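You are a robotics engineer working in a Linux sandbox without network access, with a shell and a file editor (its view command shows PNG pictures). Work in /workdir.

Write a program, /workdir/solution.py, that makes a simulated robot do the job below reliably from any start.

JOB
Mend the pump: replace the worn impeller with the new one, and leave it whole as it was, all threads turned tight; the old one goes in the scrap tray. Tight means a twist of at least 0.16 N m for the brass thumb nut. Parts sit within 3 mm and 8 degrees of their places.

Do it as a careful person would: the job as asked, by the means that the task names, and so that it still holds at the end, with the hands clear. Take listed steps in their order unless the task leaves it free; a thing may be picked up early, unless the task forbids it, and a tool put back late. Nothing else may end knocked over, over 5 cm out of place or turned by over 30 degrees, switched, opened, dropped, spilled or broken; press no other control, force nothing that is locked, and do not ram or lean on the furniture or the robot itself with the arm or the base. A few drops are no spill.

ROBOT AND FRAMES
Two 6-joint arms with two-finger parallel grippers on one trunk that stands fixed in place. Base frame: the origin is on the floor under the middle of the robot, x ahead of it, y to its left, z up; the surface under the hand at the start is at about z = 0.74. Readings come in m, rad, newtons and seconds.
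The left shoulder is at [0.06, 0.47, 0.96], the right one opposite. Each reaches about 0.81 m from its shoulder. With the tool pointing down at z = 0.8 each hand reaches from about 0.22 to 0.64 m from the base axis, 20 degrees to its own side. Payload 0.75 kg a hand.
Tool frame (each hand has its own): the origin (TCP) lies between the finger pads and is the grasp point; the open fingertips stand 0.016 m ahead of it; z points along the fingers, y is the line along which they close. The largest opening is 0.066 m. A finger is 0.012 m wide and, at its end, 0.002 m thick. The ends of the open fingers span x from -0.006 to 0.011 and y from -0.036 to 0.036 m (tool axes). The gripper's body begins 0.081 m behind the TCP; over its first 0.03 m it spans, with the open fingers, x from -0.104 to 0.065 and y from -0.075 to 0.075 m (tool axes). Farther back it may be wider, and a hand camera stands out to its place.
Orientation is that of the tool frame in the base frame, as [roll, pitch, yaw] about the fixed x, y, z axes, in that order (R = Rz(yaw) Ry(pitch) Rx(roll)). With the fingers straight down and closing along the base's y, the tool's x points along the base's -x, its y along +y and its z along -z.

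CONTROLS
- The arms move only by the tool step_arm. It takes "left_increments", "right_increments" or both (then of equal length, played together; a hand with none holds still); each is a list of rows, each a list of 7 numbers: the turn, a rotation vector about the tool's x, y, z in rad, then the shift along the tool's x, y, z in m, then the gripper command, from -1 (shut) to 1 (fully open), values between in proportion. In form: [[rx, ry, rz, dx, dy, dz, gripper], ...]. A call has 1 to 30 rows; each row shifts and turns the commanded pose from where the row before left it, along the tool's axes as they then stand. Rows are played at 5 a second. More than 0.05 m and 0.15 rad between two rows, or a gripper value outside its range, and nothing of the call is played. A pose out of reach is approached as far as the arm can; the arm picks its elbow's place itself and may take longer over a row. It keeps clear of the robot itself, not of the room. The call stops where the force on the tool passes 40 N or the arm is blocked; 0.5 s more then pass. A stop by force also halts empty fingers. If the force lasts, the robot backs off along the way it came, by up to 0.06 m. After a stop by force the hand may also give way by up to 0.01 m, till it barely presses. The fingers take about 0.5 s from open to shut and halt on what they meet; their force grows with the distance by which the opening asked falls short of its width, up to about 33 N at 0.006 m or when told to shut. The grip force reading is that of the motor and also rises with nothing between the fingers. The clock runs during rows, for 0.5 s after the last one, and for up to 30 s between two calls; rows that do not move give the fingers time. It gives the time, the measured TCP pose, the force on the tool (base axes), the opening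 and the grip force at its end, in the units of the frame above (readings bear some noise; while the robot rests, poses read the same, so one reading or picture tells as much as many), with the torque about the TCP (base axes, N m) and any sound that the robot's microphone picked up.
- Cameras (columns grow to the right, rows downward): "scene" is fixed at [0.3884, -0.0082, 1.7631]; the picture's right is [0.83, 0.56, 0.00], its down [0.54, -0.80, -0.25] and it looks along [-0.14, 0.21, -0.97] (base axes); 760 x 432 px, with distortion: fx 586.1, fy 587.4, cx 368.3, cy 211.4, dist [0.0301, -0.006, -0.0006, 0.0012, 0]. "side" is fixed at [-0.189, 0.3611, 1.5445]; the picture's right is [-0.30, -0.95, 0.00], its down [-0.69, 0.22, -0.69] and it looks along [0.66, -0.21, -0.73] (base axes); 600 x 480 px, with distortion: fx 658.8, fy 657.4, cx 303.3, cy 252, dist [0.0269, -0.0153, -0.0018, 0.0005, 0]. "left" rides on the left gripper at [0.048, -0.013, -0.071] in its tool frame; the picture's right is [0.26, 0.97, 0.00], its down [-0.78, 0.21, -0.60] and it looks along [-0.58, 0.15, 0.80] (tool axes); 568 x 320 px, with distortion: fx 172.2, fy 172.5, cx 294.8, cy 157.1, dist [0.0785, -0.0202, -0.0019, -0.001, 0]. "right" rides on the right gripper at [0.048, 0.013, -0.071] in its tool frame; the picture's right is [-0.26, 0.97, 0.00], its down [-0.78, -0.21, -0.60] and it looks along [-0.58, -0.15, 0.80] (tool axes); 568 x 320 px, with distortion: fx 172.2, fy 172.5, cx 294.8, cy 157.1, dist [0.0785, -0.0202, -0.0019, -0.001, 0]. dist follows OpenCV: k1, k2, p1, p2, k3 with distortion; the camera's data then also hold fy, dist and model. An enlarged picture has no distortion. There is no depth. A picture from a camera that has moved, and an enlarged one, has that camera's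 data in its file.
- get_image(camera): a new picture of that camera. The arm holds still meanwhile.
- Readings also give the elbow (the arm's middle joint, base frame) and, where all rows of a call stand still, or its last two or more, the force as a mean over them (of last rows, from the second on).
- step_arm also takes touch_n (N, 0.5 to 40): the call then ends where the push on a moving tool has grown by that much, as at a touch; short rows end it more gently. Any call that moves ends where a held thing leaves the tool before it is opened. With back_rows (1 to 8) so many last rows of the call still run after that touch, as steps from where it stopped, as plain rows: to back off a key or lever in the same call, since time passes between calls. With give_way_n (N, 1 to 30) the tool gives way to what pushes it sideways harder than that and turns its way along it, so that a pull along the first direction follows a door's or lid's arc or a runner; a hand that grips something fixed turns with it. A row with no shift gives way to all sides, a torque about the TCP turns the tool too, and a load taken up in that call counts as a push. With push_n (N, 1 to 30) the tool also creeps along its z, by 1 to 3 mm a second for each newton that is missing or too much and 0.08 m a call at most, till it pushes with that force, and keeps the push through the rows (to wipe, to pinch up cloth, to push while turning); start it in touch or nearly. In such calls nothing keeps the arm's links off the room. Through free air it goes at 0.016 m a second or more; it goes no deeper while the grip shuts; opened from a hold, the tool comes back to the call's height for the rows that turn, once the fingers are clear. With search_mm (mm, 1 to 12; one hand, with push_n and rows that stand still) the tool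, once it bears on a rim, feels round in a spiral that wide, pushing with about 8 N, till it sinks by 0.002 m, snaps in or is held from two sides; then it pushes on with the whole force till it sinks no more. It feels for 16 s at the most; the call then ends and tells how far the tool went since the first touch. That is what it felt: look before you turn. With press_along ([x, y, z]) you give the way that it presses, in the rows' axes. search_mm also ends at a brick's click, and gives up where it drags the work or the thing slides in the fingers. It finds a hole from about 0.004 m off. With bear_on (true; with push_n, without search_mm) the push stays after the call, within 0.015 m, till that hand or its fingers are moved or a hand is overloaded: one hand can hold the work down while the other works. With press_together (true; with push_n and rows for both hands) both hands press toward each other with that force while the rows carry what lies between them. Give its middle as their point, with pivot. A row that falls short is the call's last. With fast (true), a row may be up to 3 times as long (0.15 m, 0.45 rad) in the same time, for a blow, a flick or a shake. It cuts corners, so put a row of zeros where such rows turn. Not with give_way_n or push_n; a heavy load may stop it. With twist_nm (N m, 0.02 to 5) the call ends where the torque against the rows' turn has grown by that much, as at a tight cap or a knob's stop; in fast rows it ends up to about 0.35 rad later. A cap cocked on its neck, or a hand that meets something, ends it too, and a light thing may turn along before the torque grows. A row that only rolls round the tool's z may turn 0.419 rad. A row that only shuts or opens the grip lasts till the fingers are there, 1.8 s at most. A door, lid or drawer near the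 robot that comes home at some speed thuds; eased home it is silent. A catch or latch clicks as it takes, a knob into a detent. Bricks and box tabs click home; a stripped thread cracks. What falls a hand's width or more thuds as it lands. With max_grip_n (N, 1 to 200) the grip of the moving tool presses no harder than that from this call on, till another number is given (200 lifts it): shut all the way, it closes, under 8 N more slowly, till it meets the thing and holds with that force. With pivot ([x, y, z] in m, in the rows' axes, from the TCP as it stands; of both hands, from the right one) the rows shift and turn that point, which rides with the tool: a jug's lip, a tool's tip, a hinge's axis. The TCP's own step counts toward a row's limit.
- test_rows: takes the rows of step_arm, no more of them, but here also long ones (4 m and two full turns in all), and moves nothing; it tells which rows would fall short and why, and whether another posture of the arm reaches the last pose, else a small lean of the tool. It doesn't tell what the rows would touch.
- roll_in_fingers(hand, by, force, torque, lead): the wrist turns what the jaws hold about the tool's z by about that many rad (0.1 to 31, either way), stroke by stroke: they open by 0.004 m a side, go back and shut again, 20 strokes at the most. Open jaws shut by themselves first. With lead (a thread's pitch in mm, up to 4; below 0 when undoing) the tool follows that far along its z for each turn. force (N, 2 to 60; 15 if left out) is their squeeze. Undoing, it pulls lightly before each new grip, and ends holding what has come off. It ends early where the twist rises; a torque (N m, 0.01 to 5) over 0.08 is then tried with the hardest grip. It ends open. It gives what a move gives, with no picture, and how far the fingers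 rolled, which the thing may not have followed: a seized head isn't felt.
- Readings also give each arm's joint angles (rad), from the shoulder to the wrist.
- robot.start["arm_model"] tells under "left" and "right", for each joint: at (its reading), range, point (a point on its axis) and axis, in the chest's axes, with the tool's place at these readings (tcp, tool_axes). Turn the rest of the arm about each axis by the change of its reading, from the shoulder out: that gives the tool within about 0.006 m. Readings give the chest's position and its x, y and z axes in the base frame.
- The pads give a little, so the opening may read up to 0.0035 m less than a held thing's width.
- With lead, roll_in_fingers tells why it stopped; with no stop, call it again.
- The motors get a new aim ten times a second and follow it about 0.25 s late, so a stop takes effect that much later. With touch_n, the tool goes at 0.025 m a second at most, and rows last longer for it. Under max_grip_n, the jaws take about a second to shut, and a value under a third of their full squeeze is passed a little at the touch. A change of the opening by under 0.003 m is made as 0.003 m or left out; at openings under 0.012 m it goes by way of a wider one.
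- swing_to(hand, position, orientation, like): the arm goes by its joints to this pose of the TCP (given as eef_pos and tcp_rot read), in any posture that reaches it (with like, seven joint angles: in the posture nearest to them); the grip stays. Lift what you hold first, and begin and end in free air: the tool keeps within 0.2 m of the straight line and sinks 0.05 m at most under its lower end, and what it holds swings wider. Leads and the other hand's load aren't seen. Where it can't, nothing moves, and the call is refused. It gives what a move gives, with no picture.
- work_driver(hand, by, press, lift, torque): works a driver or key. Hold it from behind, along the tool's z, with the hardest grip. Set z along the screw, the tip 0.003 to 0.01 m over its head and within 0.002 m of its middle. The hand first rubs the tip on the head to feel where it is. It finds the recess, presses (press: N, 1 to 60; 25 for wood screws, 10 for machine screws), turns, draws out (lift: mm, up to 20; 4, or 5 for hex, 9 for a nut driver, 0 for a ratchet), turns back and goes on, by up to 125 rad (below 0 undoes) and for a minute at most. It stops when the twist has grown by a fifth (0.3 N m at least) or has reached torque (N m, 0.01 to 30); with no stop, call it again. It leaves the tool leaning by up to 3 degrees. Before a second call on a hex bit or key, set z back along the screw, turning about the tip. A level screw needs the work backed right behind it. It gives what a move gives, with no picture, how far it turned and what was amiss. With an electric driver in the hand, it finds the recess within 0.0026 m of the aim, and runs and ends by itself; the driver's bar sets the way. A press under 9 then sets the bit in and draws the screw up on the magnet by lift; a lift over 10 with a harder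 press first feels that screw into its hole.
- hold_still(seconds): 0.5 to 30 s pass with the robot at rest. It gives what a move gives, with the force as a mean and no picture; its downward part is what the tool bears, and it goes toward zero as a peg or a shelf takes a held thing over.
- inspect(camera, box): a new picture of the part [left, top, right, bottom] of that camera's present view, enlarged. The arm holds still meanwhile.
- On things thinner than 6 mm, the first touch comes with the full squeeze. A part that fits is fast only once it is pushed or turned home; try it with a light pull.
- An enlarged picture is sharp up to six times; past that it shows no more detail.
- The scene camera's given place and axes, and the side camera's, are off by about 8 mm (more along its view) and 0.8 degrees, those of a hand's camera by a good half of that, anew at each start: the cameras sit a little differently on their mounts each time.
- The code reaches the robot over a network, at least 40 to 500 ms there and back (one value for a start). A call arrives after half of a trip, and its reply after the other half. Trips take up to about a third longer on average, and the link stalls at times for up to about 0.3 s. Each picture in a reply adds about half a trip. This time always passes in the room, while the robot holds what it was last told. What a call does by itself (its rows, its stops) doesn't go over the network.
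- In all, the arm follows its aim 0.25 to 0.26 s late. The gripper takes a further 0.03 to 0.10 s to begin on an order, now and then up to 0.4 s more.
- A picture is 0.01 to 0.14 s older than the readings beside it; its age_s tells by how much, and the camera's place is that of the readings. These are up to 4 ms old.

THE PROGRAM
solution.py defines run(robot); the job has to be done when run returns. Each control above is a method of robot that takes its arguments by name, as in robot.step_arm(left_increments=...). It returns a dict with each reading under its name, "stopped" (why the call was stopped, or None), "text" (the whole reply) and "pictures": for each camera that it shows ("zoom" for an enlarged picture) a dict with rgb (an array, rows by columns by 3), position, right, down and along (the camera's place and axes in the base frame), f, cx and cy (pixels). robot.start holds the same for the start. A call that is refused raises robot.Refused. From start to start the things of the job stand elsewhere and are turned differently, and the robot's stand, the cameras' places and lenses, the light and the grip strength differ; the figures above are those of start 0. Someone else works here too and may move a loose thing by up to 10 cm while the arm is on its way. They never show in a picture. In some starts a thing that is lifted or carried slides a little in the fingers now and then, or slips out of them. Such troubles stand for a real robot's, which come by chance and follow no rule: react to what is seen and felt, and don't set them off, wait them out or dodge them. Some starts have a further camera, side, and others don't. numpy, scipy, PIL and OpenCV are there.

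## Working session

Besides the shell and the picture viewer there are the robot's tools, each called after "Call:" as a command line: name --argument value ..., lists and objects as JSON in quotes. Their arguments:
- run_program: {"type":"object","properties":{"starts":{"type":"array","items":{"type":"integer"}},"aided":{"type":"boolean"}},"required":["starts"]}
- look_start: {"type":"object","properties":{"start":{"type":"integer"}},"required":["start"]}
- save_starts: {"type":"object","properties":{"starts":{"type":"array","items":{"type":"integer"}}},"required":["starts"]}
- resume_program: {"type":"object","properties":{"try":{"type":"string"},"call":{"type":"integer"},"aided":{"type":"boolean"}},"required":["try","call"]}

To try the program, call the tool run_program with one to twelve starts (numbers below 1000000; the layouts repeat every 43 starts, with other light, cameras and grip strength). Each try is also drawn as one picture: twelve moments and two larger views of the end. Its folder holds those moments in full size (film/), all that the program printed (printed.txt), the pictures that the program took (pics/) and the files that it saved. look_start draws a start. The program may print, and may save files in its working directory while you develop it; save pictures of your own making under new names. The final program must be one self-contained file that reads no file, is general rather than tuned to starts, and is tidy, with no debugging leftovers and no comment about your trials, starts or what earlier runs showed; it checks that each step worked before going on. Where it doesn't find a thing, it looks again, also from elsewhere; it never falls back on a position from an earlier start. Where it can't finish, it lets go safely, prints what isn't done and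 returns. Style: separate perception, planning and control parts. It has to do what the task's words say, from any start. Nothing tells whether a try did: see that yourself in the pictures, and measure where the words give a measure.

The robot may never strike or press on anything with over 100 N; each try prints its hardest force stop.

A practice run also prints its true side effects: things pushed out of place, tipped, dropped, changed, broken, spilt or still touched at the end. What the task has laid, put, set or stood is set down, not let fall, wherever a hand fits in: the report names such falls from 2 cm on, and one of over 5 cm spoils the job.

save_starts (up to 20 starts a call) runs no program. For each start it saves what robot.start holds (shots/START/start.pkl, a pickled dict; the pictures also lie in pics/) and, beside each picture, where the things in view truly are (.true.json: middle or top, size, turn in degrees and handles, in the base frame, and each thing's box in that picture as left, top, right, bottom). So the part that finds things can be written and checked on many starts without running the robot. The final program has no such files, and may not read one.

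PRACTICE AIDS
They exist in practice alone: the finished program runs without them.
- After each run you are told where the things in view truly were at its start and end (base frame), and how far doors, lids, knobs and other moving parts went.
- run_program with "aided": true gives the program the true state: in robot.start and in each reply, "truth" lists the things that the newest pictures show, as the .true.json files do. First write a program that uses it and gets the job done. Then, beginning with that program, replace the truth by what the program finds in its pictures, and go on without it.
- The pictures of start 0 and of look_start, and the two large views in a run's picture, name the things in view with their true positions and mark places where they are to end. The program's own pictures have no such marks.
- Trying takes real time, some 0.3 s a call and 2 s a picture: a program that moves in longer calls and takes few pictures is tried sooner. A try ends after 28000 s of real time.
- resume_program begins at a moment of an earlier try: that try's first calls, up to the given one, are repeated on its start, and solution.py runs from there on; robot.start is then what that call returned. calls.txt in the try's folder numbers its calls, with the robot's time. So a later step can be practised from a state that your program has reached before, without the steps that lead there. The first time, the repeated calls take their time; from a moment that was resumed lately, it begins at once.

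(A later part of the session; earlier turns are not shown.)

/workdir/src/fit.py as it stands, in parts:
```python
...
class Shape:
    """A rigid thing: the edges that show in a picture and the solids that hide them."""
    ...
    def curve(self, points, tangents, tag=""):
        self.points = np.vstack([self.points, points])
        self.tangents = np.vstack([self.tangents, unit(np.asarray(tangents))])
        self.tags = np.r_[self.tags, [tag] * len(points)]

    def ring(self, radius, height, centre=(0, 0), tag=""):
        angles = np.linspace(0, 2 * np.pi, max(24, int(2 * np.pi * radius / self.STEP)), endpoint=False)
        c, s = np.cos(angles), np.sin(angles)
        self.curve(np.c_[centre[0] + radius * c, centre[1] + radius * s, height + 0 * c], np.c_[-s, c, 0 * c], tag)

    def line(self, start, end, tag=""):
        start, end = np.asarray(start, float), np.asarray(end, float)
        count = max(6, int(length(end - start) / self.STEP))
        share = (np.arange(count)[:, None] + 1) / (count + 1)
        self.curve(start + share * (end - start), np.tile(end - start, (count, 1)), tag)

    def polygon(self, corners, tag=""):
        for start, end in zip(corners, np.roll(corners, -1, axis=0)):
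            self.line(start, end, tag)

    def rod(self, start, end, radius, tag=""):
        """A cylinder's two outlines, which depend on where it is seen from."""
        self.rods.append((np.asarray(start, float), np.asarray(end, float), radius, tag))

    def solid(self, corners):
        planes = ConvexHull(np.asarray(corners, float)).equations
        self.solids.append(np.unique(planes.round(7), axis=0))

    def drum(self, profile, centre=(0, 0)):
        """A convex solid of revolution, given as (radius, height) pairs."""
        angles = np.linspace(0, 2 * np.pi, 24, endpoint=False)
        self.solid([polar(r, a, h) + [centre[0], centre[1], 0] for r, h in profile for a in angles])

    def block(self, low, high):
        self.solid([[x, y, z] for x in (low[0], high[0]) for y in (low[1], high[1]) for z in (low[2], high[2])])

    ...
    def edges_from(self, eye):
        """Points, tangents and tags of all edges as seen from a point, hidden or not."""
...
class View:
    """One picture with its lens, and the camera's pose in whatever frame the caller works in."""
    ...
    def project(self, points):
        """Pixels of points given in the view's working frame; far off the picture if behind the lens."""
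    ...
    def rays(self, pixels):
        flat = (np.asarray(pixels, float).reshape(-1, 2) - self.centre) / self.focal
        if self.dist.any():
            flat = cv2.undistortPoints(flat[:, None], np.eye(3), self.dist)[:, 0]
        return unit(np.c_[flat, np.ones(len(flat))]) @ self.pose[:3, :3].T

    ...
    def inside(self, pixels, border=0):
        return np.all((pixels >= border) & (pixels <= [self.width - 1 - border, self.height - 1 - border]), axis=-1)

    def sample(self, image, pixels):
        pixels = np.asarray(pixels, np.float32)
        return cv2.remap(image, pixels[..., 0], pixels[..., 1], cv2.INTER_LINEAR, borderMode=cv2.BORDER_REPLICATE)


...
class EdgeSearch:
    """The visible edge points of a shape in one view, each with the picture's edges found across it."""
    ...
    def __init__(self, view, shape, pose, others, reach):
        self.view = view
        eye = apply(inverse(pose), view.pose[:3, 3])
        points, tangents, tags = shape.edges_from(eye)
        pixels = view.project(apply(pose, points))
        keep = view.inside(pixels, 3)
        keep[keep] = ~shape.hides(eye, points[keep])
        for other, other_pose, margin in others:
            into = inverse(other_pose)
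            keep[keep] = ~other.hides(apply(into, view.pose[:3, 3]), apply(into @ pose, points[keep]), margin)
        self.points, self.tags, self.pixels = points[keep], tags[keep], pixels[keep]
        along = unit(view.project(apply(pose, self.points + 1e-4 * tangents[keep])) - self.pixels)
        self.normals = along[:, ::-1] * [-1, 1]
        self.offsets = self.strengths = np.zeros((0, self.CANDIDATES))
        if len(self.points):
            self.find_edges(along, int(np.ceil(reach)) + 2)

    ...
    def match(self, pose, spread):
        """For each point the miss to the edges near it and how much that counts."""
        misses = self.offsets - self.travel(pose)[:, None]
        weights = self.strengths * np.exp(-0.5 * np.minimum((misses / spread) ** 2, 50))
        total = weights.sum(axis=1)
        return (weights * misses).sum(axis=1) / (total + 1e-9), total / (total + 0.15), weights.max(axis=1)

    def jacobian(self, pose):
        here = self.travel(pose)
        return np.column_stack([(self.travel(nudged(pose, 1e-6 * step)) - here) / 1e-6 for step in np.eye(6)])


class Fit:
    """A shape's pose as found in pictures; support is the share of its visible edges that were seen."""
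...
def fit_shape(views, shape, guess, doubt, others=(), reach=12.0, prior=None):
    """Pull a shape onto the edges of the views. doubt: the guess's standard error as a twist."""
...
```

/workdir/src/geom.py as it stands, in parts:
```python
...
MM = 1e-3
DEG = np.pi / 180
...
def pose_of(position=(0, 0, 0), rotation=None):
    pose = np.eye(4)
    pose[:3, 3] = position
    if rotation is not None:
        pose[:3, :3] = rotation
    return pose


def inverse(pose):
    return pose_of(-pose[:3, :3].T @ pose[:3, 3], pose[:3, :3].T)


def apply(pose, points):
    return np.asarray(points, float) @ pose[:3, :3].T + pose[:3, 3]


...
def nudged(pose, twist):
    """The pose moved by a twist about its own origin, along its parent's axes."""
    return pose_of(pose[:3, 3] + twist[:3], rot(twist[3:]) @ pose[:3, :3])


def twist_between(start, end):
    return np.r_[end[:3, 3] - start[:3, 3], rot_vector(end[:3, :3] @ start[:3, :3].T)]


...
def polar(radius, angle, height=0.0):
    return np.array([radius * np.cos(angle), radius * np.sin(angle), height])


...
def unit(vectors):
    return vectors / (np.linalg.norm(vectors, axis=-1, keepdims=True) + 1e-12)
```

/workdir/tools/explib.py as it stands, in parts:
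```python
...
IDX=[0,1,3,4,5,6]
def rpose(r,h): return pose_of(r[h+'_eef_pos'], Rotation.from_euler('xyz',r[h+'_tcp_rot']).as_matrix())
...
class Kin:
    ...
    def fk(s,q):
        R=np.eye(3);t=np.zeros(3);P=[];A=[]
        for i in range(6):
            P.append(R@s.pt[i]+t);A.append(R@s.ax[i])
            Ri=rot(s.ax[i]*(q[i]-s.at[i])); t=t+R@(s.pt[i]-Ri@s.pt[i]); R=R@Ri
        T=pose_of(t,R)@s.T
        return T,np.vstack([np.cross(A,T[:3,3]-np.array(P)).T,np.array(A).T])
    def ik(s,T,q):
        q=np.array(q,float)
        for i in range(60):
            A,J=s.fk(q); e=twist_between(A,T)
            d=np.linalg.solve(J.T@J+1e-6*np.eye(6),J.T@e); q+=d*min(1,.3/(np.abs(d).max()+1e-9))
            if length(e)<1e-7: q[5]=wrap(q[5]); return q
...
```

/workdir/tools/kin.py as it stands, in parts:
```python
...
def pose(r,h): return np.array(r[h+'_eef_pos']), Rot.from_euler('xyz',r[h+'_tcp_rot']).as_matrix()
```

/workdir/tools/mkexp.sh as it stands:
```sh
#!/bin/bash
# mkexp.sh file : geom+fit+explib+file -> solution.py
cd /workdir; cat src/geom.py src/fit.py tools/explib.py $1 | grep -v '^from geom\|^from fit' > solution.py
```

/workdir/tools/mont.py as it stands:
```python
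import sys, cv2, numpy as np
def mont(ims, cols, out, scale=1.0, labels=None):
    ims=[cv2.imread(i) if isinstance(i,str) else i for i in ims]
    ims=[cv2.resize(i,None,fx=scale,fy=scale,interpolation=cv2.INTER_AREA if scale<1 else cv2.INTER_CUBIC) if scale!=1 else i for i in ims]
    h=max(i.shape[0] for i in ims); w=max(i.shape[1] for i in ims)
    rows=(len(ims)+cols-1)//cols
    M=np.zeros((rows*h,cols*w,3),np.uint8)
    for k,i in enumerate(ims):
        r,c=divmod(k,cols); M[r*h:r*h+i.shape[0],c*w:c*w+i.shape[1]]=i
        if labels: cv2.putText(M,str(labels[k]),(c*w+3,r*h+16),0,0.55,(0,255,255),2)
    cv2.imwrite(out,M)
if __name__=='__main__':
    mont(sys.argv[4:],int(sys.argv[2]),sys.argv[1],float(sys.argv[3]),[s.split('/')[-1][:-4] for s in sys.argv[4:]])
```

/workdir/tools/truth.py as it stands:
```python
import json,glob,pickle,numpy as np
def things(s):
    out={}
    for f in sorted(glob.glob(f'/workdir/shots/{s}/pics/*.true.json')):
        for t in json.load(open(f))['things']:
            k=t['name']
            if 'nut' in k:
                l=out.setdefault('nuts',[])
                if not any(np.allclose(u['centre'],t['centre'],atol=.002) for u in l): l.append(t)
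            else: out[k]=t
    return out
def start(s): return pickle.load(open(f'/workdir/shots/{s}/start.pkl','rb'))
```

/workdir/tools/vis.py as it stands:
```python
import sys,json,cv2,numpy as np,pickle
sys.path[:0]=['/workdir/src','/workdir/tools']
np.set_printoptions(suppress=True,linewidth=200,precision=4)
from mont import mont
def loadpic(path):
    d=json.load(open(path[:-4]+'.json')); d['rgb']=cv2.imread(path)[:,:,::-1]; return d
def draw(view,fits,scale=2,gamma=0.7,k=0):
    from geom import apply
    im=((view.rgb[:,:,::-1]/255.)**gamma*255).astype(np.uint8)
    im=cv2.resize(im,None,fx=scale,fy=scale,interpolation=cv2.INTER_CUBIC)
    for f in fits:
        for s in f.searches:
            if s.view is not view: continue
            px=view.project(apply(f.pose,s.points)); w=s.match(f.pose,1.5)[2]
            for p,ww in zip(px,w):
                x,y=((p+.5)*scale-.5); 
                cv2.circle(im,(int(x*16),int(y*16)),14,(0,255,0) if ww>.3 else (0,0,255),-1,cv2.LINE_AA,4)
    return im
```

```bash
cd /workdir; cat > tmp/g4.py <<'E'
import sys; sys.path.insert(0,'/workdir/tools')
from vis import *
from fit import *
from scipy.optimize import least_squares
exec(open('tools/explib.py').read())
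D=pickle.load(open('tmp/poses2.pkl','rb'))
np.set_printoptions(precision=1)
for run in ('007_start7','007_start20'):
  L=pickle.load(open(f'runs/{run}/log.pkl','rb')); K=Kin(L[0]['r'],'left')
  S=[]
  for r,e,C,sup in D:
    if r==run and e['tag']=='cal' and sup>.6:
        Tr=rpose(e['r'],'left'); q=K.ik(Tr,np.array(e['r']['left_joint angles'])[IDX])
        X=inverse(Tr)@View(e['pic']).given_pose
        S.append((q,C,X,e['q']-q))
  X0=S[0][2]; print(X0[:3,3]*1e3, np.std([s[2][:3,3] for s in S],0)*1e3)
  def grav(q):
      T,J=K.fk(q); return J[2]   # lever of a weight at the TCP
  def grav2(q):
      T,J=K.fk(q); p=-.1*T[:3,2]; return (J[:3]+np.cross(J[3:].T,p).T)[2]
  def res(x,mode):
    out=[]
    for q,C,X,d in S:
        qq=q+x[:6]
        if 'g' in mode: qq=qq+x[18:24]*grav2(q)*5
        if 'd' in mode: qq=qq+x[24:30]*np.tanh(d/.003)
        if 's' in mode: qq=qq+x[30:36]*(q-[.8,.3,1.3,0,1.5,0])
        P=nudged(pose_of([.379,.1,.844]),x[12:18]*(1 if 'b' in mode else 0))
        Cm=inverse(P)@K.fk(qq)[0]@nudged(X0,x[6:12])
        # error expressed at the pump
        t=twist_between(np.eye(4),Cm@inverse(C)); out.append(t*[1e3,1e3,500,300,300,300])
    return np.r_[np.ravel(out),x*10]
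  for mode in('','b','g','gb','gd','gs','gbds'):
    r=least_squares(res,np.zeros(36),args=(mode,),loss='soft_l1'); f=r.fun[:-36].reshape(-1,6)/[1,1,.5,300*DEG,300*DEG,300*DEG]
    print(mode.ljust(5),'rms',np.sqrt((f**2).mean(0)).round(2).tolist(),'off',r.x[:6]*1e3,'he',r.x[6:12]*1e3,'b',r.x[12:18]*1e3,'g',r.x[18:24]*1e3,'d',r.x[24:30]*1e3,'s',r.x[30:]*1e3)
E
python3 tmp/g4.py
```

```text
[ 48.9 -12.  -70.3] [0.6 0.7 0.3]
      rms [0.87, 1.03, 0.96, 0.34, 0.21, 0.15] off [-33.9  -3.1  -5.6  74.7  30.2  -1. ] he [-2.7  1.2 -0.   7.9  9.   1. ] b [0. 0. 0. 0. 0. 0.] g [0. 0. 0. 0. 0. 0.] d [0. 0. 0. 0. 0. 0.] s [0. 0. 0. 0. 0. 0.]
b     rms [0.53, 0.84, 0.84, 0.24, 0.18, 0.13] off [-13.5   1.1  -8.4  73.   29.6   4.3] he [-2.7  0.3 -0.5  6.5  8.8 -4.3] b [-6.6 -6.7 -0.3  5.1 -0.5 -8.9] g [0. 0. 0. 0. 0. 0.] d [0. 0. 0. 0. 0. 0.] s [0. 0. 0. 0. 0. 0.]
g     rms [0.92, 0.91, 1.04, 0.28, 0.24, 0.16] off [-34.  -11.3  -8.8  75.   29.9  -1. ] he [-2.7  1.3  0.   8.1  8.8  1. ] b [-0.  0. -0.  0.  0.  0.] g [ 0.  -3.4 -2.9 -5.9  9.4  0.3] d [0. 0. 0. 0. 0. 0.] s [0. 0. 0. 0. 0. 0.]
gb    rms [0.44, 0.77, 0.93, 0.18, 0.18, 0.13] off [-13.   -8.5   2.2  74.4  30.    5. ] he [-2.6  0.3 -1.1  6.6  8.5 -5. ] b [-8.6 -5.3 -0.9  7.5  3.3 -8.1] g [  0.   -3.4   2.7 -10.    9.6   0.4] d [0. 0. 0. 0. 0. 0.] s [0. 0. 0. 0. 0. 0.]
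gd    rms [0.93, 0.91, 1.08, 0.28, 0.23, 0.15] off [-34.2 -11.1  -6.7  75.4  30.8  -0.9] he [-2.6  1.3  0.3  7.9  8.9  0.8] b [ 0.  0.  0. -0. -0.  0.] g [-0.  -3.3 -1.1 -7.   8.1  0.1] d [-0.1 -0.1 -0.4 -0.5  0.2  1.6] s [0. 0. 0. 0. 0. 0.]
gs    rms [0.81, 0.94, 1.01, 0.29, 0.23, 0.16] off [-33.8 -21.2   3.   75.   27.7  -1.2] he [-2.8  1.3 -0.4  8.   9.   1.1] b [ 0. -0.  0. -0. -0. -0.] g [ 0.  -7.6  3.2 50.6  9.4  0.2] d [ 0.  0. -0.  0. -0. -0.] s [ -1.2 -10.9  -4.5 -25.7  -2.8   0.3]
gbds  rms [0.4, 0.66, 0.99, 0.18, 0.18, 0.11] off [-13.2 -27.2  19.   75.4  31.3   5.3] he [-2.6  0.3 -1.8  6.6  8.6 -5.2] b [-9.2 -5.1  0.6  6.8  4.2 -8.1] g [  0.  -10.7  13.1  34.1  12.2   0.3] d [-0.1 -0.6 -0.3  0.1  0.   1.7] s [ -0.9 -11.8  -2.8 -20.8  -3.5  -0. ]
[ 47.3 -12.8 -70.8] [0.5 0.4 0.2]
      rms [0.56, 1.04, 1.48, 0.2, 0.13, 0.13] off [-11.9 -13.2   8.9  41.5 -11.7 -12.7] he [-2.4  2.   2.  -2.2 -5.7 12.6] b [0. 0. 0. 0. 0. 0.] g [0. 0. 0. 0. 0. 0.] d [0. 0. 0. 0. 0. 0.] s [0. 0. 0. 0. 0. 0.]
b     rms [0.23, 0.36, 0.52, 0.15, 0.11, 0.07] off [ -5.8  -9.4  -7.   34.9  -7.2 -12.3] he [-2.7  1.6  1.6 -3.1 -5.7 12.2] b [  2.3  -3.7   4.5   0.8 -10.6  -5.5] g [0. 0. 0. 0. 0. 0.] d [0. 0. 0. 0. 0. 0.] s [0. 0. 0. 0. 0. 0.]
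g     rms [0.43, 0.67, 1.09, 0.17, 0.16, 0.12] off [-11.9 -22.2  17.2  41.7  -9.4 -12.4] he [-2.5  2.1  3.2 -1.9 -5.6 12.4] b [ 0. -0.  0. -0.  0.  0.] g [  0.   -3.3   6.1 -22.   -3.5  -0. ] d [0. 0. 0. 0. 0. 0.] s [0. 0. 0. 0. 0. 0.]
gb    rms [0.22, 0.31, 0.55, 0.14, 0.12, 0.07] off [ -5.6 -11.9  -1.9  35.5  -7.  -11.9] he [-2.7  1.6  1.6 -3.1 -5.8 11.9] b [ 1.3 -3.   3.5  2.6 -8.3 -5.1] g [ 0.  -1.2  1.6 -6.5  2.1 -0.3] d [0. 0. 0. 0. 0. 0.] s [0. 0. 0. 0. 0. 0.]
gd    rms [0.42, 0.64, 1.09, 0.17, 0.15, 0.12] off [-12.2 -22.2  16.8  41.   -9.1 -12.5] he [-2.5  2.1  3.2 -2.1 -5.6 12.4] b [ 0. -0.  0.  0.  0.  0.] g [  0.   -3.3   5.8 -21.3  -3.7   0. ] d [-0.2  0.1  0.1  1.   0.7  0.2] s [0. 0. 0. 0. 0. 0.]
gs    rms [0.4, 0.62, 1.13, 0.17, 0.16, 0.12] off [-12.  -13.6  11.4  41.6  -8.4 -12.4] he [-2.5  2.1  3.6 -1.9 -5.6 12.4] b [ 0. -0.  0.  0.  0. -0.] g [-0.   0.8  2.7 20.5 -2.6  0.1] d [ 0.  0.  0. -0. -0. -0.] s [  2.3   4.3  -0.9 -19.7  -0.6   0.3]
gbds  rms [0.19, 0.29, 0.52, 0.14, 0.11, 0.07] off [ -5.4 -10.5  -3.7  34.9 -10.3 -11.9] he [-2.7  1.6  1.2 -3.2 -5.6 11.9] b [ 1.8 -3.4  2.   3.5 -8.  -5. ] g [ 0.  -2.2  0.1  7.1 -6.7 -0. ] d [-0.2  0.3  0.5  0.4  0.4  0.2] s [-4.  -1.4  0.8 -6.9  4.9 -0. ]
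```

```bash
cd /workdir
cat > tmp/g5.py <<'E'
import sys; sys.path.insert(0,'/workdir/tools')
from vis import *
from fit import *
D=pickle.load(open('tmp/poses2.pkl','rb'))
V=[View(e['pic'],C) for r,e,C,sup in D if sup>.65]
V+=[View(loadpic(f),C) for f,C in pickle.load(open('tmp/poses1.pkl','rb'))]
def acc(V,c,rs,zs,near=False):
    A=np.zeros((len(zs),len(rs)))
    for v in V:
        L=np.log(v.smooth[...,0]+8); gx=cv2.Sobel(L,cv2.CV_32F,1,0)/8; gy=cv2.Sobel(L,cv2.CV_32F,0,1)/8
        eye=v.pose[:3,3]-[c[0],c[1],0]; a0=np.arctan2(eye[1],eye[0]); w=1+8*(v.width>570)
        for a in a0+np.linspace(-1.5,1.5,25):
            R,Z=np.meshgrid(rs,zs); P=np.stack([c[0]+R*np.cos(a),c[1]+R*np.sin(a),Z],-1)
            px=v.project(P); t=unit(v.project(P+1e-4*np.array([-np.sin(a),np.cos(a),0]))-px)
            g=np.abs(v.sample(gx,px)*-t[...,1]+v.sample(gy,px)*t[...,0])
            A+=w*np.minimum(g,.04)*v.inside(px)
    return A
def show(A,rs,zs):
    A=A-cv2.GaussianBlur(A,(0,0),8); im=np.clip(A/A.max()*255+40,0,255).astype(np.uint8)[::-1]; im=cv2.cvtColor(cv2.resize(im,None,fx=2,fy=2),cv2.COLOR_GRAY2BGR)
    from scipy.ndimage import maximum_filter
    B=cv2.GaussianBlur(A,(0,0),.7); pk=np.argwhere((B==maximum_filter(B,7))&(B>.22*B.max()))
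    print([(round(rs[j]*1e3,1).item(),round(zs[i]*1e3,1).item(),round(B[i,j]/B.max(),2).item()) for i,j in pk]); return im
rs=np.arange(.005,.07,.0002); zs=np.arange(-.015,.06,.0002)
a=show(acc(V,(0,0),rs,zs),rs,zs)
rs=np.arange(.001,.016,.0001); zs=np.arange(-.002,.044,.0002)
b=show(sum(acc(V,polar(.052,x*DEG),rs,zs) for x in(0,115,-115)),rs,zs)
ims=[a,b]+[cv2.resize(((v.rgb[:,:,::-1]/255.)**.6*255).astype(np.uint8),None,fx=1.3,fy=1.3) for v in V if v.width==600 and v.focal[0]>2500][:2]
M=np.zeros((760,2000,3),np.uint8);x=0
for i in ims[:3]: M[:i.shape[0],x:x+i.shape[1]]=i; x+=i.shape[1]
cv2.imwrite('tmp/a.png',M[:,:x])
E
python3 tmp/g5.py
```

```text
[(63.0, -9.4, 0.6), (62.8, -1.4, 0.4), (39.6, -0.8, 0.37), (39.8, 0.2, 0.37), (62.0, 0.2, 0.59), (39.6, 19.6, 0.7), (35.8, 25.8, 1.0), (16.2, 28.6, 0.85), (5.0, 34.8, 0.3), (13.8, 42.0, 0.23), (16.4, 44.6, 0.62), (16.8, 47.2, 0.29), (9.8, 49.6, 0.35), (15.4, 51.8, 0.28), (10.4, 52.2, 0.36), (16.2, 52.8, 0.33), (14.8, 55.8, 0.3), (16.6, 55.8, 0.78), (11.8, 56.8, 0.96)]
[(10.7, 0.6, 0.29), (10.2, 7.8, 0.32), (7.4, 8.4, 0.44), (11.8, 29.2, 0.49), (1.0, 32.2, 0.36), (3.8, 40.8, 1.0), (11.3, 40.8, 0.75), (1.0, 43.8, 0.48)]
```

View /workdir/tmp/a.png

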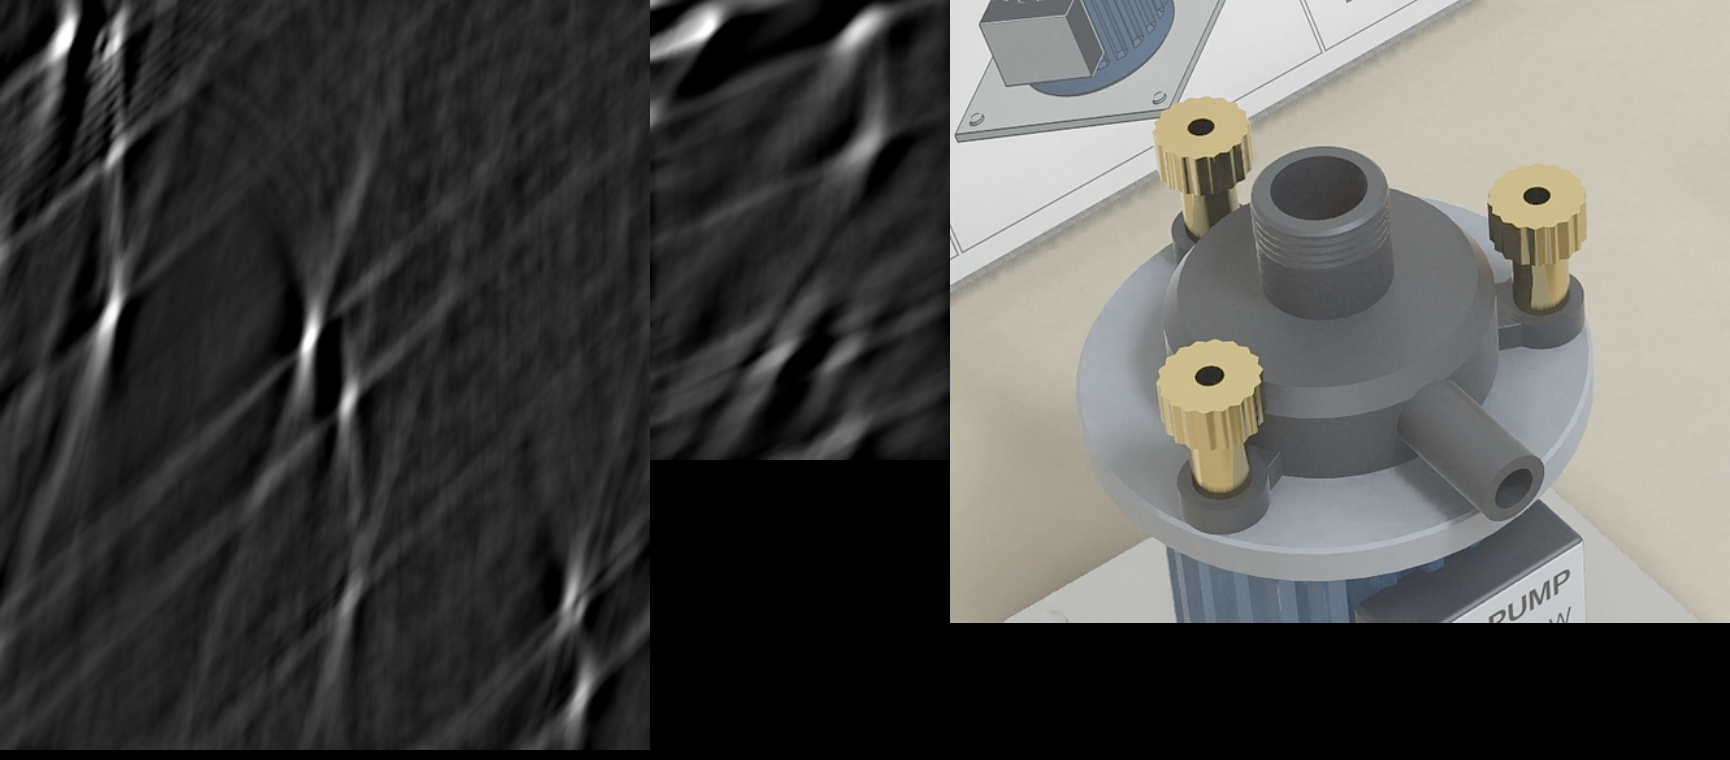

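```bash
cd /workdir; python3 - <<'E'
import sys; sys.path.insert(0,'/workdir/tools')
from vis import *
L=pickle.load(open('runs/007_start20/log.pkl','rb'))
F=[e for e in L if e.get('tag') in('fing','fingz')]
print([e['r'][e['h']+'_grip_width'] for e in F[::2]])
g=lambda e:((e['pic']['rgb'][:,:,::-1]/255.)**.5*255).astype(np.uint8)
mont([g(F[i]) for i in (0,4,6,1,5,7,8,9,11)],3,'tmp/a.png',1.15)
E
```

```text
[0.066, 0.053, 0.04, 0.026, 0.013, 0.0, 0.066, 0.053, 0.04, 0.026, 0.013, 0.0]
```

View /workdir/tmp/a.png

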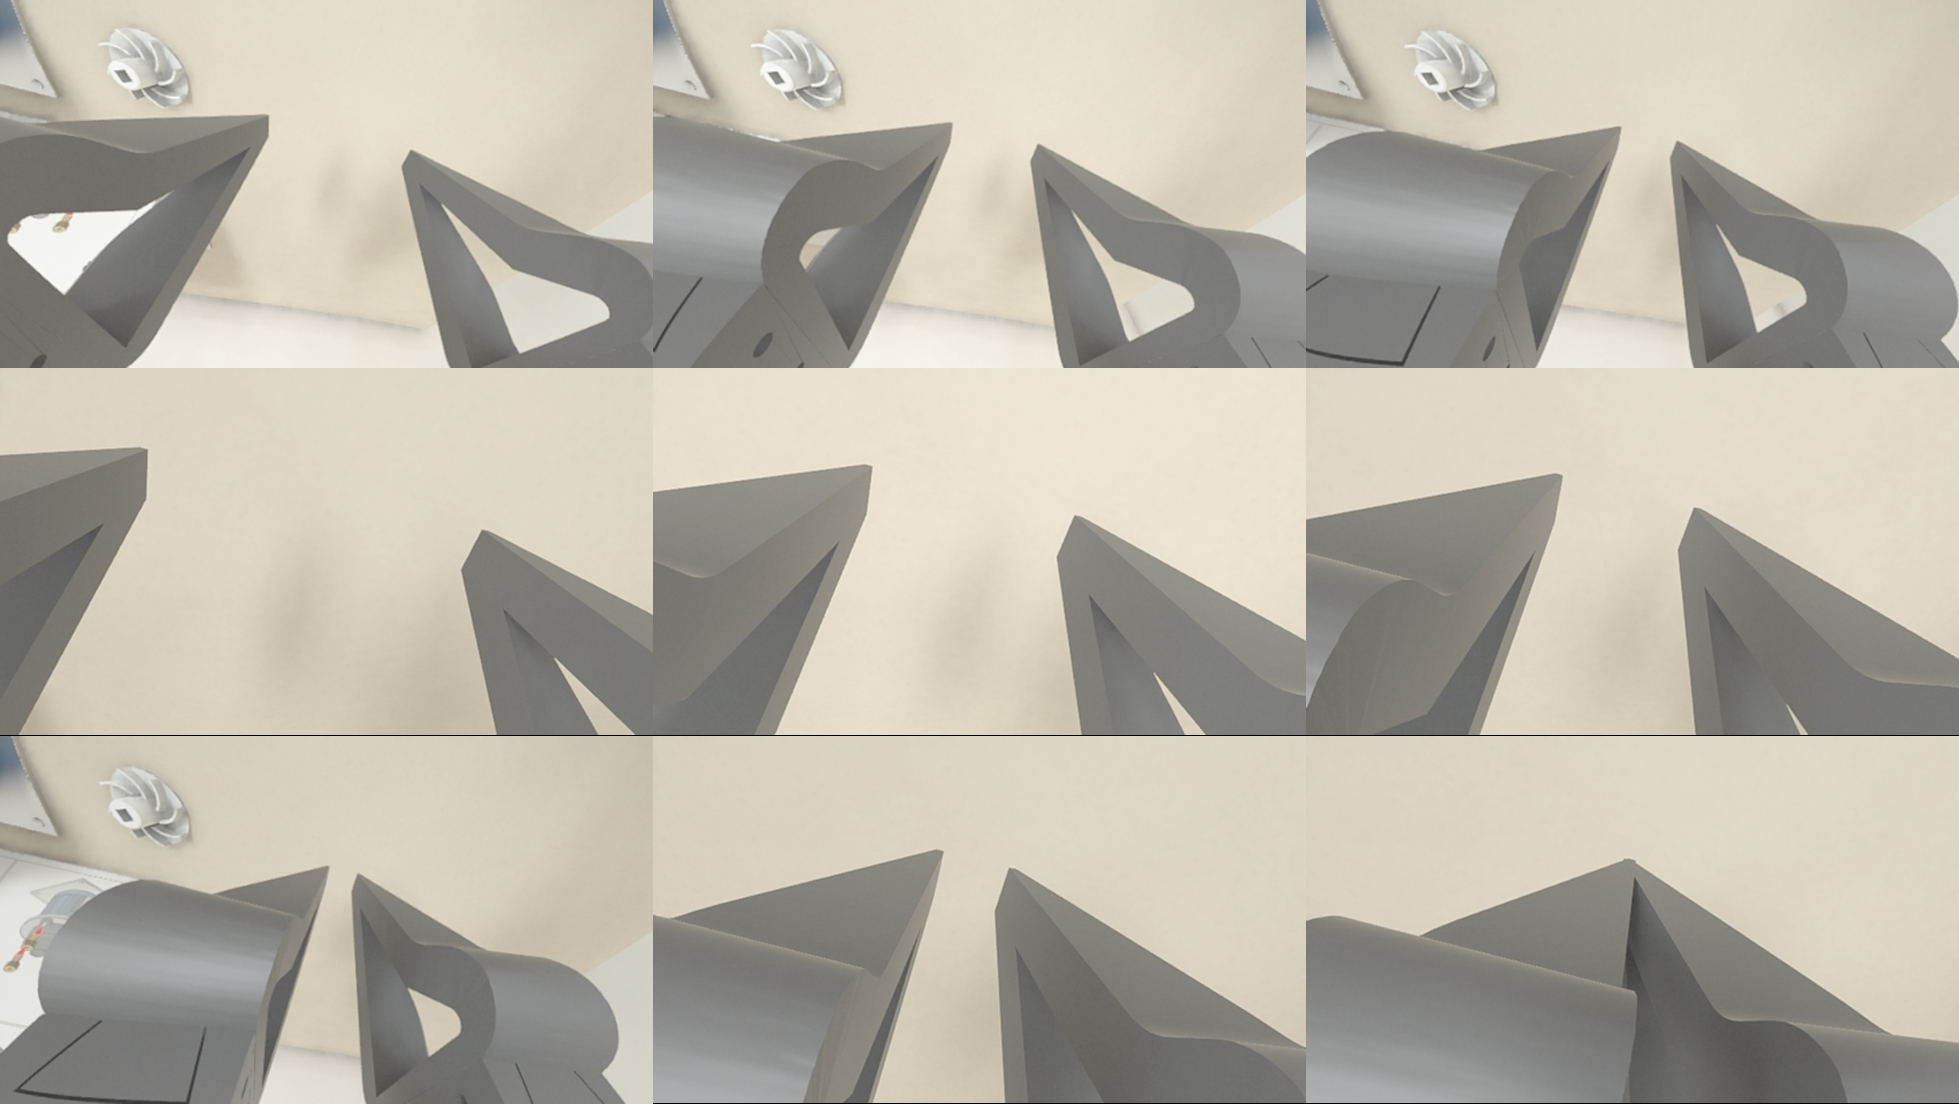

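```bash
cd /workdir; python3 - <<'E'
import sys; sys.path.insert(0,'/workdir/tools')
from vis import *
from fit import *
exec(open('tools/explib.py').read())
np.set_printoptions(precision=1)
L=pickle.load(open('runs/007_start20/log.pkl','rb'))
F=[e for e in L if e.get('tag') in('fing','fingz')]
def V(i):
    v=View(F[i]['pic']); v.pose=nudged(inverse(rpose(F[i]['r'],'left'))@v.given_pose,np.array([-2.7,1.6,1.6,-3,-5.7,0])*1e-3); return v
def ony(v,px,y):
    r=v.rays(np.array(px)/1.15); e=v.pose[:3,3]; return (e+r*((y-e[1])/r[:,1])[:,None])*1e3
v=V(1); print(ony(v,[[148,81],[146,130],[20,365],[0,140]],-.033)); print(ony(v,[[483,162],[461,202],[497,365],[653,300]],.033))
v=V(0); print(ony(v,[[402,168],[449,365],[520,228],[590,238],[652,300]],.033))
v=V(4); print(ony(v,np.array([[1030,163],[1068,365],[1130,217],[1190,226],[1225,252],[1241,295],[1228,330]])-[653,0],.02))
def tri(v1,a,b,y1,v2,c,d,y2):
    # plane through the edge in each view, in finger frame (y outward from the inner face)
    Pl=[]
    for v,p,q,(s,w) in((v1,a,b,y1),(v2,c,d,y2)):
        r=v.rays(np.array([p,q])/1.15)*[1,s,1]; e=v.pose[:3,3]*[1,s,1]-[0,w,0]; n=unit(np.cross(*r)); Pl.append((n,n@e))
    for z in(.016,-.01,-.03): print(np.linalg.solve([Pl[0][0],Pl[1][0],[0,0,1]],[Pl[0][1],Pl[1][1],z])*1e3)
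tri(V(1),[140,79],[0,87],(-1,.033),V(1),[490,164],[653,246],(1,.033))
E
```

```text
[[  7.4 -33.   18.7]
 [ -2.9 -33.   19.2]
 [ -8.7 -33.  -33.2]
 [ 19.8 -33.  -30.7]]
[[  9.2  33.   15.3]
 [ -0.8  33.   15.5]
 [ -8.4  33.  -20.7]
 [ 18.7  33.  -32.5]]
[[ -0.6  33.   14.2]
 [-15.1  33.  -54.8]
 [ 21.6  33.  -40.8]
 [ 28.4  33.  -48.2]
 [ 27.7  33.  -57.1]]
[[ -0.5  20.   13.8]
 [ -8.5  20.  -57. ]
 [ 24.5  20.  -43.4]
 [ 30.6  20.  -50.4]
 [ 31.2  20.  -54.6]
 [ 29.2  20.  -58.5]
 [ 25.6  20.  -60.5]]
[10.  -3.7 16. ]
[ 16.2   4.3 -10. ]
[ 21.   10.5 -30. ]
```

```bash
cd /workdir; sed -i 's/        self.points, self.tags, self.pixels = points\[keep\], tags\[keep\], pixels\[keep\]/        self.kept = keep\n&/' src/fit.py; cat > tools/bundle.py <<'E'
from vis import *
from fit import *
def bundle(groups,make,dims,free,iters=6,sigma=1.0,doubt=[.02]*3+[.1]*3,reach0=5,verbose=True):
    """groups: list of dict(views=[(view,arg)], pose, others). make(dims,arg)->Shape. dims in mm. One pose per group."""
    dims=dict(dims)
    for it in range(iters):
        spread=max(1.0,reach0/2/1.5**it)
        n=len(free); H=np.eye(n)/3.0**2; b=np.zeros(n); back=[]; cache={}
        def shapes(arg):
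            if arg not in cache: cache[arg]=[make(dims,arg)]+[make({**dims,k:dims[k]+1e-4},arg) for k in free]
            return cache[arg]
        rms=[];sup=[]
        for g in groups:
            Hp=np.diag(1/np.array(g.get('doubt',doubt))**2); bp=Hp@twist_between(g['pose'],g.get('prior',g['pose'])); Hpd=np.zeros((6,n))
            for v,arg in g['views']:
                SS=shapes(arg); s=EdgeSearch(v,SS[0],g['pose'],g.get('others',()),2*spread+2)
                if not len(s.points): continue
                eye=apply(inverse(g['pose']),v.pose[:3,3]); miss,w,hit=s.match(g['pose'],spread); Jp=s.jacobian(g['pose'])
                Jd=[]
                for S in SS[1:]:
                    P=S.edges_from(eye)[0]
                    Jd.append(np.sum((v.project(apply(g['pose'],P[s.kept]))-s.pixels)*s.normals,1)/1e-4 if len(P)==len(s.kept) else np.zeros(len(miss)))
                Jd=np.array(Jd).T.reshape(len(miss),n); w=w/sigma**2
                Hp+=(Jp.T*w)@Jp; bp+=(Jp.T*w)@miss; Hpd+=(Jp.T*w)@Jd; H+=(Jd.T*w)@Jd; b+=(Jd.T*w)@miss
                rms.append(np.sqrt((w*miss**2).sum()/w.sum())); sup.append(hit.mean())
            Hi=np.linalg.inv(Hp); H-=Hpd.T@Hi@Hpd; b-=Hpd.T@Hi@bp; back.append((Hi,bp,Hpd))
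        d=np.linalg.solve(H,b)*1.3
        for g,(Hi,bp,Hpd) in zip(groups,back): g['pose']=nudged(g['pose'],Hi@(bp*1.3-Hpd@d))
        for k,x in zip(free,d): dims[k]+=x
    sd=np.sqrt(np.diag(np.linalg.inv(H)))
    if verbose: print('rms',round(np.mean(rms),3),'support',round(np.mean(sup),3),', '.join(f'{k}={dims[k]:.2f}({s:.2f})' for k,s in zip(free,sd)))
    return dims
E
cat > tmp/g6.py <<'E'
import sys; sys.path.insert(0,'/workdir/tools')
from bundle import *
exec(open('tools/explib.py').read())
np.set_printoptions(precision=2)
def make(d,w):
    S=Shape()
    for s in(-1,1):
        P=lambda x,y,z:np.array([x*MM,s*(w/2+y*MM),z*MM])
        A,B,C=P(d['xa'],d['y0'],d['za']),P(d['xb'],d['y0'],16),P(d['xc'],d['y0'],-40)
        if s>0 or w>.035: S.line(A,B); S.line(B,C)
        S.line(P(d['xd'],d['yd'],14),P(d['xe'],d['ye'],-15))
    return S
groups=[]
for run in ('007_start7','007_start20'):
  L=pickle.load(open(f'runs/{run}/log.pkl','rb'))
  for h in('left','right'):
    vs=[]
    for e in L:
        if e.get('tag')=='fingz' and e['h']==h and e['r'][h+'_grip_width']>.02:
            v=View(e['pic']); X=inverse(rpose(e['r'],h))@v.given_pose; v.pose=np.eye(4); vs.append((v,e['r'][h+'_grip_width']))
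    print(h,X[:3,3]*1e3)
    groups.append(dict(views=vs,pose=inverse(X),prior=inverse(X),doubt=[.004]*3+[.008]*3,h=h))
def make2(d,arg):
    w,h=arg; S=make(d,w)
    if h=='right': S.points=S.points*[1,-1,1]; S.tangents=S.tangents*[1,-1,1]
    return S
dims=dict(xa=8.3,za=16,xb=-1.8,xc=-11,xd=10,yd=2,xe=17,ye=9,y0=0)
rng=np.random.default_rng(0)
for g in groups:
    g['views']=[(v,(w,g['h'])) for v,w in g['views']]
    v,arg=g['views'][0]; S=make2(dims,arg)
    F=max((fit_shape([v],S,nudged(g['pose'],rng.normal(size=6)*[.002,.002,.002,0,0,0]),g['doubt'],reach=25,prior=g['prior']) for k in range(20)),key=lambda F:F.support); g['pose']=F.pose; print(F.support)
for r in(20,10,5,2): dims=bundle(groups,make2,dims,['xa','za','xb','xc','xd','yd','xe','ye','y0'],reach0=r,iters=8)
ims=[]
for g in groups:
    X=inverse(g['pose']); X0=inverse(g['prior']); print(g['h'],X[:3,3]*1e3,twist_between(X0,X)*1e3)
    for v,arg in (g['views'][0],g['views'][-1]):
        S=make2(dims,arg); ims.append(draw(v,[Fit(g['pose'],None,[EdgeSearch(v,S,g['pose'],(),4)])],1))
pickle.dump([inverse(g['pose']) for g in groups],open('tmp/he.pkl','wb'))
mont(ims[2:8],3,'tmp/a.png')
E
python3 tmp/g6.py
```

```text
left [ 49.25 -12.41 -70.35]
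right [ 49.84  12.33 -69.32]
left [ 47.15 -12.97 -70.3 ]
right [ 46.67  12.86 -69.82]
0.7840090023764061
0.7779244485344728
0.7965016086729585
0.8011685010584971
rms 0.708 support 0.7 xa=8.72(3.00), za=15.56(0.26), xb=-4.45(1.20), xc=-11.80(1.21), xd=7.10(1.20), yd=1.56(0.21), xe=14.05(1.20), ye=11.27(0.19), y0=1.38(0.03)
rms 0.703 support 0.7 xa=8.87(3.00), za=15.66(0.24), xb=-4.32(1.20), xc=-11.70(1.21), xd=7.20(1.20), yd=1.58(0.21), xe=14.14(1.20), ye=11.32(0.19), y0=1.35(0.03)
rms 0.703 support 0.701 xa=8.91(3.00), za=15.57(0.25), xb=-4.24(1.20), xc=-11.64(1.21), xd=7.24(1.20), yd=1.58(0.21), xe=14.19(1.20), ye=11.31(0.19), y0=1.33(0.03)
rms 0.704 support 0.703 xa=8.90(3.00), za=15.36(0.26), xb=-4.15(1.20), xc=-11.55(1.21), xd=7.28(1.20), yd=1.57(0.21), xe=14.22(1.20), ye=11.31(0.19), y0=1.30(0.03)
left [ 46.44  -9.05 -76.07] [-2.81  3.36 -5.72 32.29  4.62  7.78]
right [ 49.9    8.71 -75.32] [  0.06  -3.62  -5.99 -30.46   3.59 -11.97]
left [ 45.03  -9.04 -74.03] [ -2.12   3.93  -3.73  22.69 -14.52  17.77]
right [ 52.08   8.47 -79.19] [  5.41  -4.39  -9.37 -22.18   5.92  -8.04]
```

View /workdir/tmp/a.png

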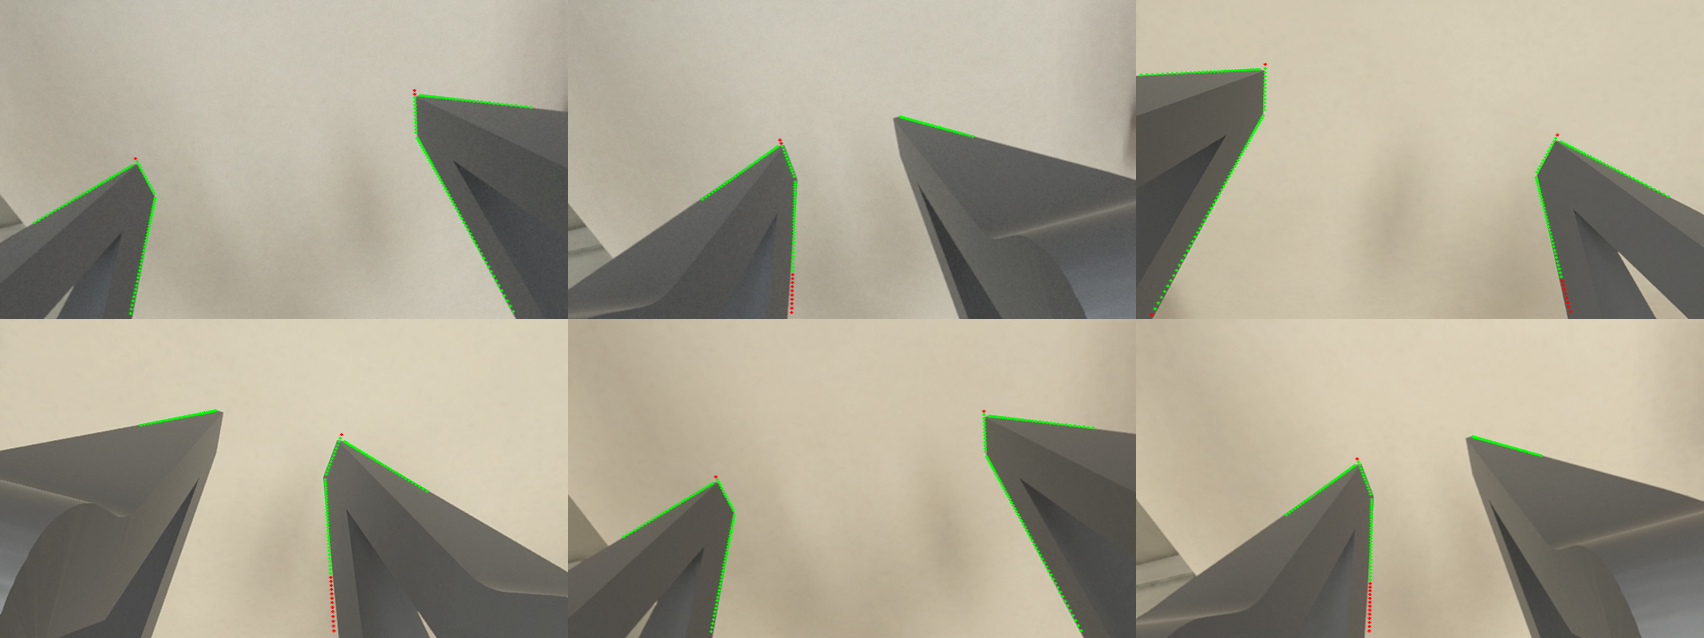

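```bash
cd /workdir; cat > tmp/g7.py <<'E'
import sys; sys.path.insert(0,'/workdir/tools')
from bundle import *
from truth import *
exec(open('tools/explib.py').read())
np.set_printoptions(precision=2)
for h in('left','right'):
    X=[inverse(rpose(start(s),h))@View(start(s)['pictures'][h]).given_pose for s in range(0,60,2)]
    t=np.array([twist_between(X[0],x) for x in X])*1e3; print(h,np.mean([x[:3,3] for x in X],0)*1e3,t.std(0),sorted(set(round(start(s)['pictures'][h]['f']) for s in range(60))))
def make(d,arg):
    d={k:v*MM for k,v in d.items()}; S=Shape(); 
    S.ring(d['fr'],d['fz'],tag='flange'); S.ring(d['fr2'],d['fz2']); S.drum([(d['fr'],d['fz']),(d['fr2'],d['fz2'])])
    S.ring(d['ir'],d['iz'],tag='in'); S.ring(d['or'],d['oz'],tag='out'); S.drum([(d['or'],0),(d['or'],d['oz'])]); S.ring(d['r4'],d['z4'])
    S.ring(d['r1'],0); S.ring(d['r2'],d['z2']); S.ring(d['r3'],d['z3']); S.drum([(d['r1'],0),(d['r2'],d['z2']),(d['r3'],d['z3']),(d['r4'],d['z4'])])
    for a in (0,d['a']*1e3,-d['a']*1e3):
        n=polar(.052,a*DEG)
        S.ring(d['nr'],d['nz'],n,'nut'); S.ring(d['hr'],d['nz'],n,'hole'); S.ring(d['nr'],d['nz2'],n); S.drum([(d['nr'],d['nz']),(d['nr'],d['nz2'])],n); S.drum([(d['sr'],0),(d['sr'],.03)],n); S.drum([(d['er'],0),(d['er'],d['ez'])],n)
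        S.rod(n+[0,0,.008],n+[0,0,.029],d['sr']); S.ring(d['er'],d['ez'],n); S.ring(d['er'],0,n)
    S.rod([-.042,0,d['pz']],[-d['pl'],0,d['pz']],d['pr'])
    an=np.linspace(0,2*np.pi,40,endpoint=False); S.curve(np.c_[-d['pl']+0*an,d['pr']*np.cos(an),d['pz']+d['pr']*np.sin(an)],np.c_[0*an,-np.sin(an),np.cos(an)])
    S.solid([[x,d['pr']*np.cos(a),d['pz']+d['pr']*np.sin(a)] for x in(0,-d['pl']) for a in an[::2]])
    b=d['b']; S.polygon(np.array([[b,b,d['bz']],[-b,b,d['bz']],[-b,-b,d['bz']],[b,-b,d['bz']]])+[d['bx'],0,0])
    S.drum([(.05,0),(.05,-.1)]); S.block([-.068,-.027,-.075],[0,.027,-.03])
    return S
dims={'fr':62.5,'fz':-.5,'fr2':63,'fz2':-9.5,'ir':11.2,'iz':56,'or':16,'oz':55.5,'r4':16,'z4':28.6,'r1':39.7,'r2':39.6,'z2':19.8,'r3':35.8,'z3':25.8,'a':115,'nr':11.5,'nz':41,'hr':3.3,'nz2':29.2,'sr':6.8,'er':10.2,'ez':8,'pz':12,'pl':74,'pr':9,'b':65,'bz':-100,'bx':0}
D=pickle.load(open('tmp/poses2.pkl','rb'))
G=[dict(views=[(View(e['pic'],np.eye(4)),0)],pose=inverse(C),e=e,run=r) for r,e,C,sup in D if sup>.6]
G+=[dict(views=[(View(loadpic(f),np.eye(4)),0)],pose=inverse(C)) for f,C in pickle.load(open('tmp/poses1.pkl','rb'))]
for r in(8,2): dims=bundle(G,make,dims,list(dims),reach0=r,iters=5)
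pickle.dump([(g['run'],g['e'],inverse(g['pose']),1) for g in G if 'e' in g],open('tmp/poses3.pkl','wb'))
S=make(dims,0)
mont([draw(g['views'][0][0],[Fit(g['pose'],None,[EdgeSearch(g['views'][0][0],S,g['pose'],(),4)])],1.5)[:700] for g in (G[2],G[-1])],2,'tmp/a.png')
E
time python3 tmp/g7.py
```

```text
left [ 47.88 -12.58 -70.32] [0.84 0.71 0.66 0.85 1.09 1.12] [172]
right [ 47.63  12.96 -69.53] [1.09 1.17 0.52 0.91 0.9  1.06] [172]
rms 0.591 support 0.647 fr=62.50(0.01), fz=-0.02(0.02), fr2=62.63(0.01), fz2=-10.56(0.03), ir=11.29(0.01), iz=55.87(0.03), or=16.10(0.01), oz=54.73(0.03), r4=15.59(3.00), z4=28.48(3.00), r1=39.70(0.01), r2=39.90(0.01), z2=19.88(0.03), r3=35.96(0.01), z3=26.03(0.03), a=114.94(0.01), nr=11.62(0.00), nz=40.86(0.02), hr=2.97(0.01), nz2=29.09(0.03), sr=6.80(0.00), er=10.31(0.01), ez=7.90(0.03), pz=11.97(0.03), pl=71.76(0.01), pr=8.71(0.01), b=67.38(0.02), bz=-103.87(0.06), bx=2.67(0.02)
rms 0.583 support 0.655 fr=62.24(0.01), fz=0.48(0.02), fr2=62.74(0.01), fz2=-10.41(0.03), ir=11.29(0.01), iz=55.77(0.03), or=16.11(0.01), oz=54.62(0.03), r4=15.59(3.00), z4=28.48(3.00), r1=39.77(0.01), r2=39.90(0.01), z2=19.82(0.03), r3=35.96(0.01), z3=25.94(0.03), a=114.95(0.01), nr=11.62(0.00), nz=40.78(0.02), hr=2.97(0.01), nz2=29.01(0.03), sr=6.80(0.00), er=10.34(0.01), ez=7.85(0.03), pz=11.93(0.03), pl=71.78(0.01), pr=8.69(0.01), b=67.61(0.02), bz=-104.15(0.06), bx=2.93(0.02)
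real	1m25.679s
user	2m17.463s
sys	0m2.747s
```

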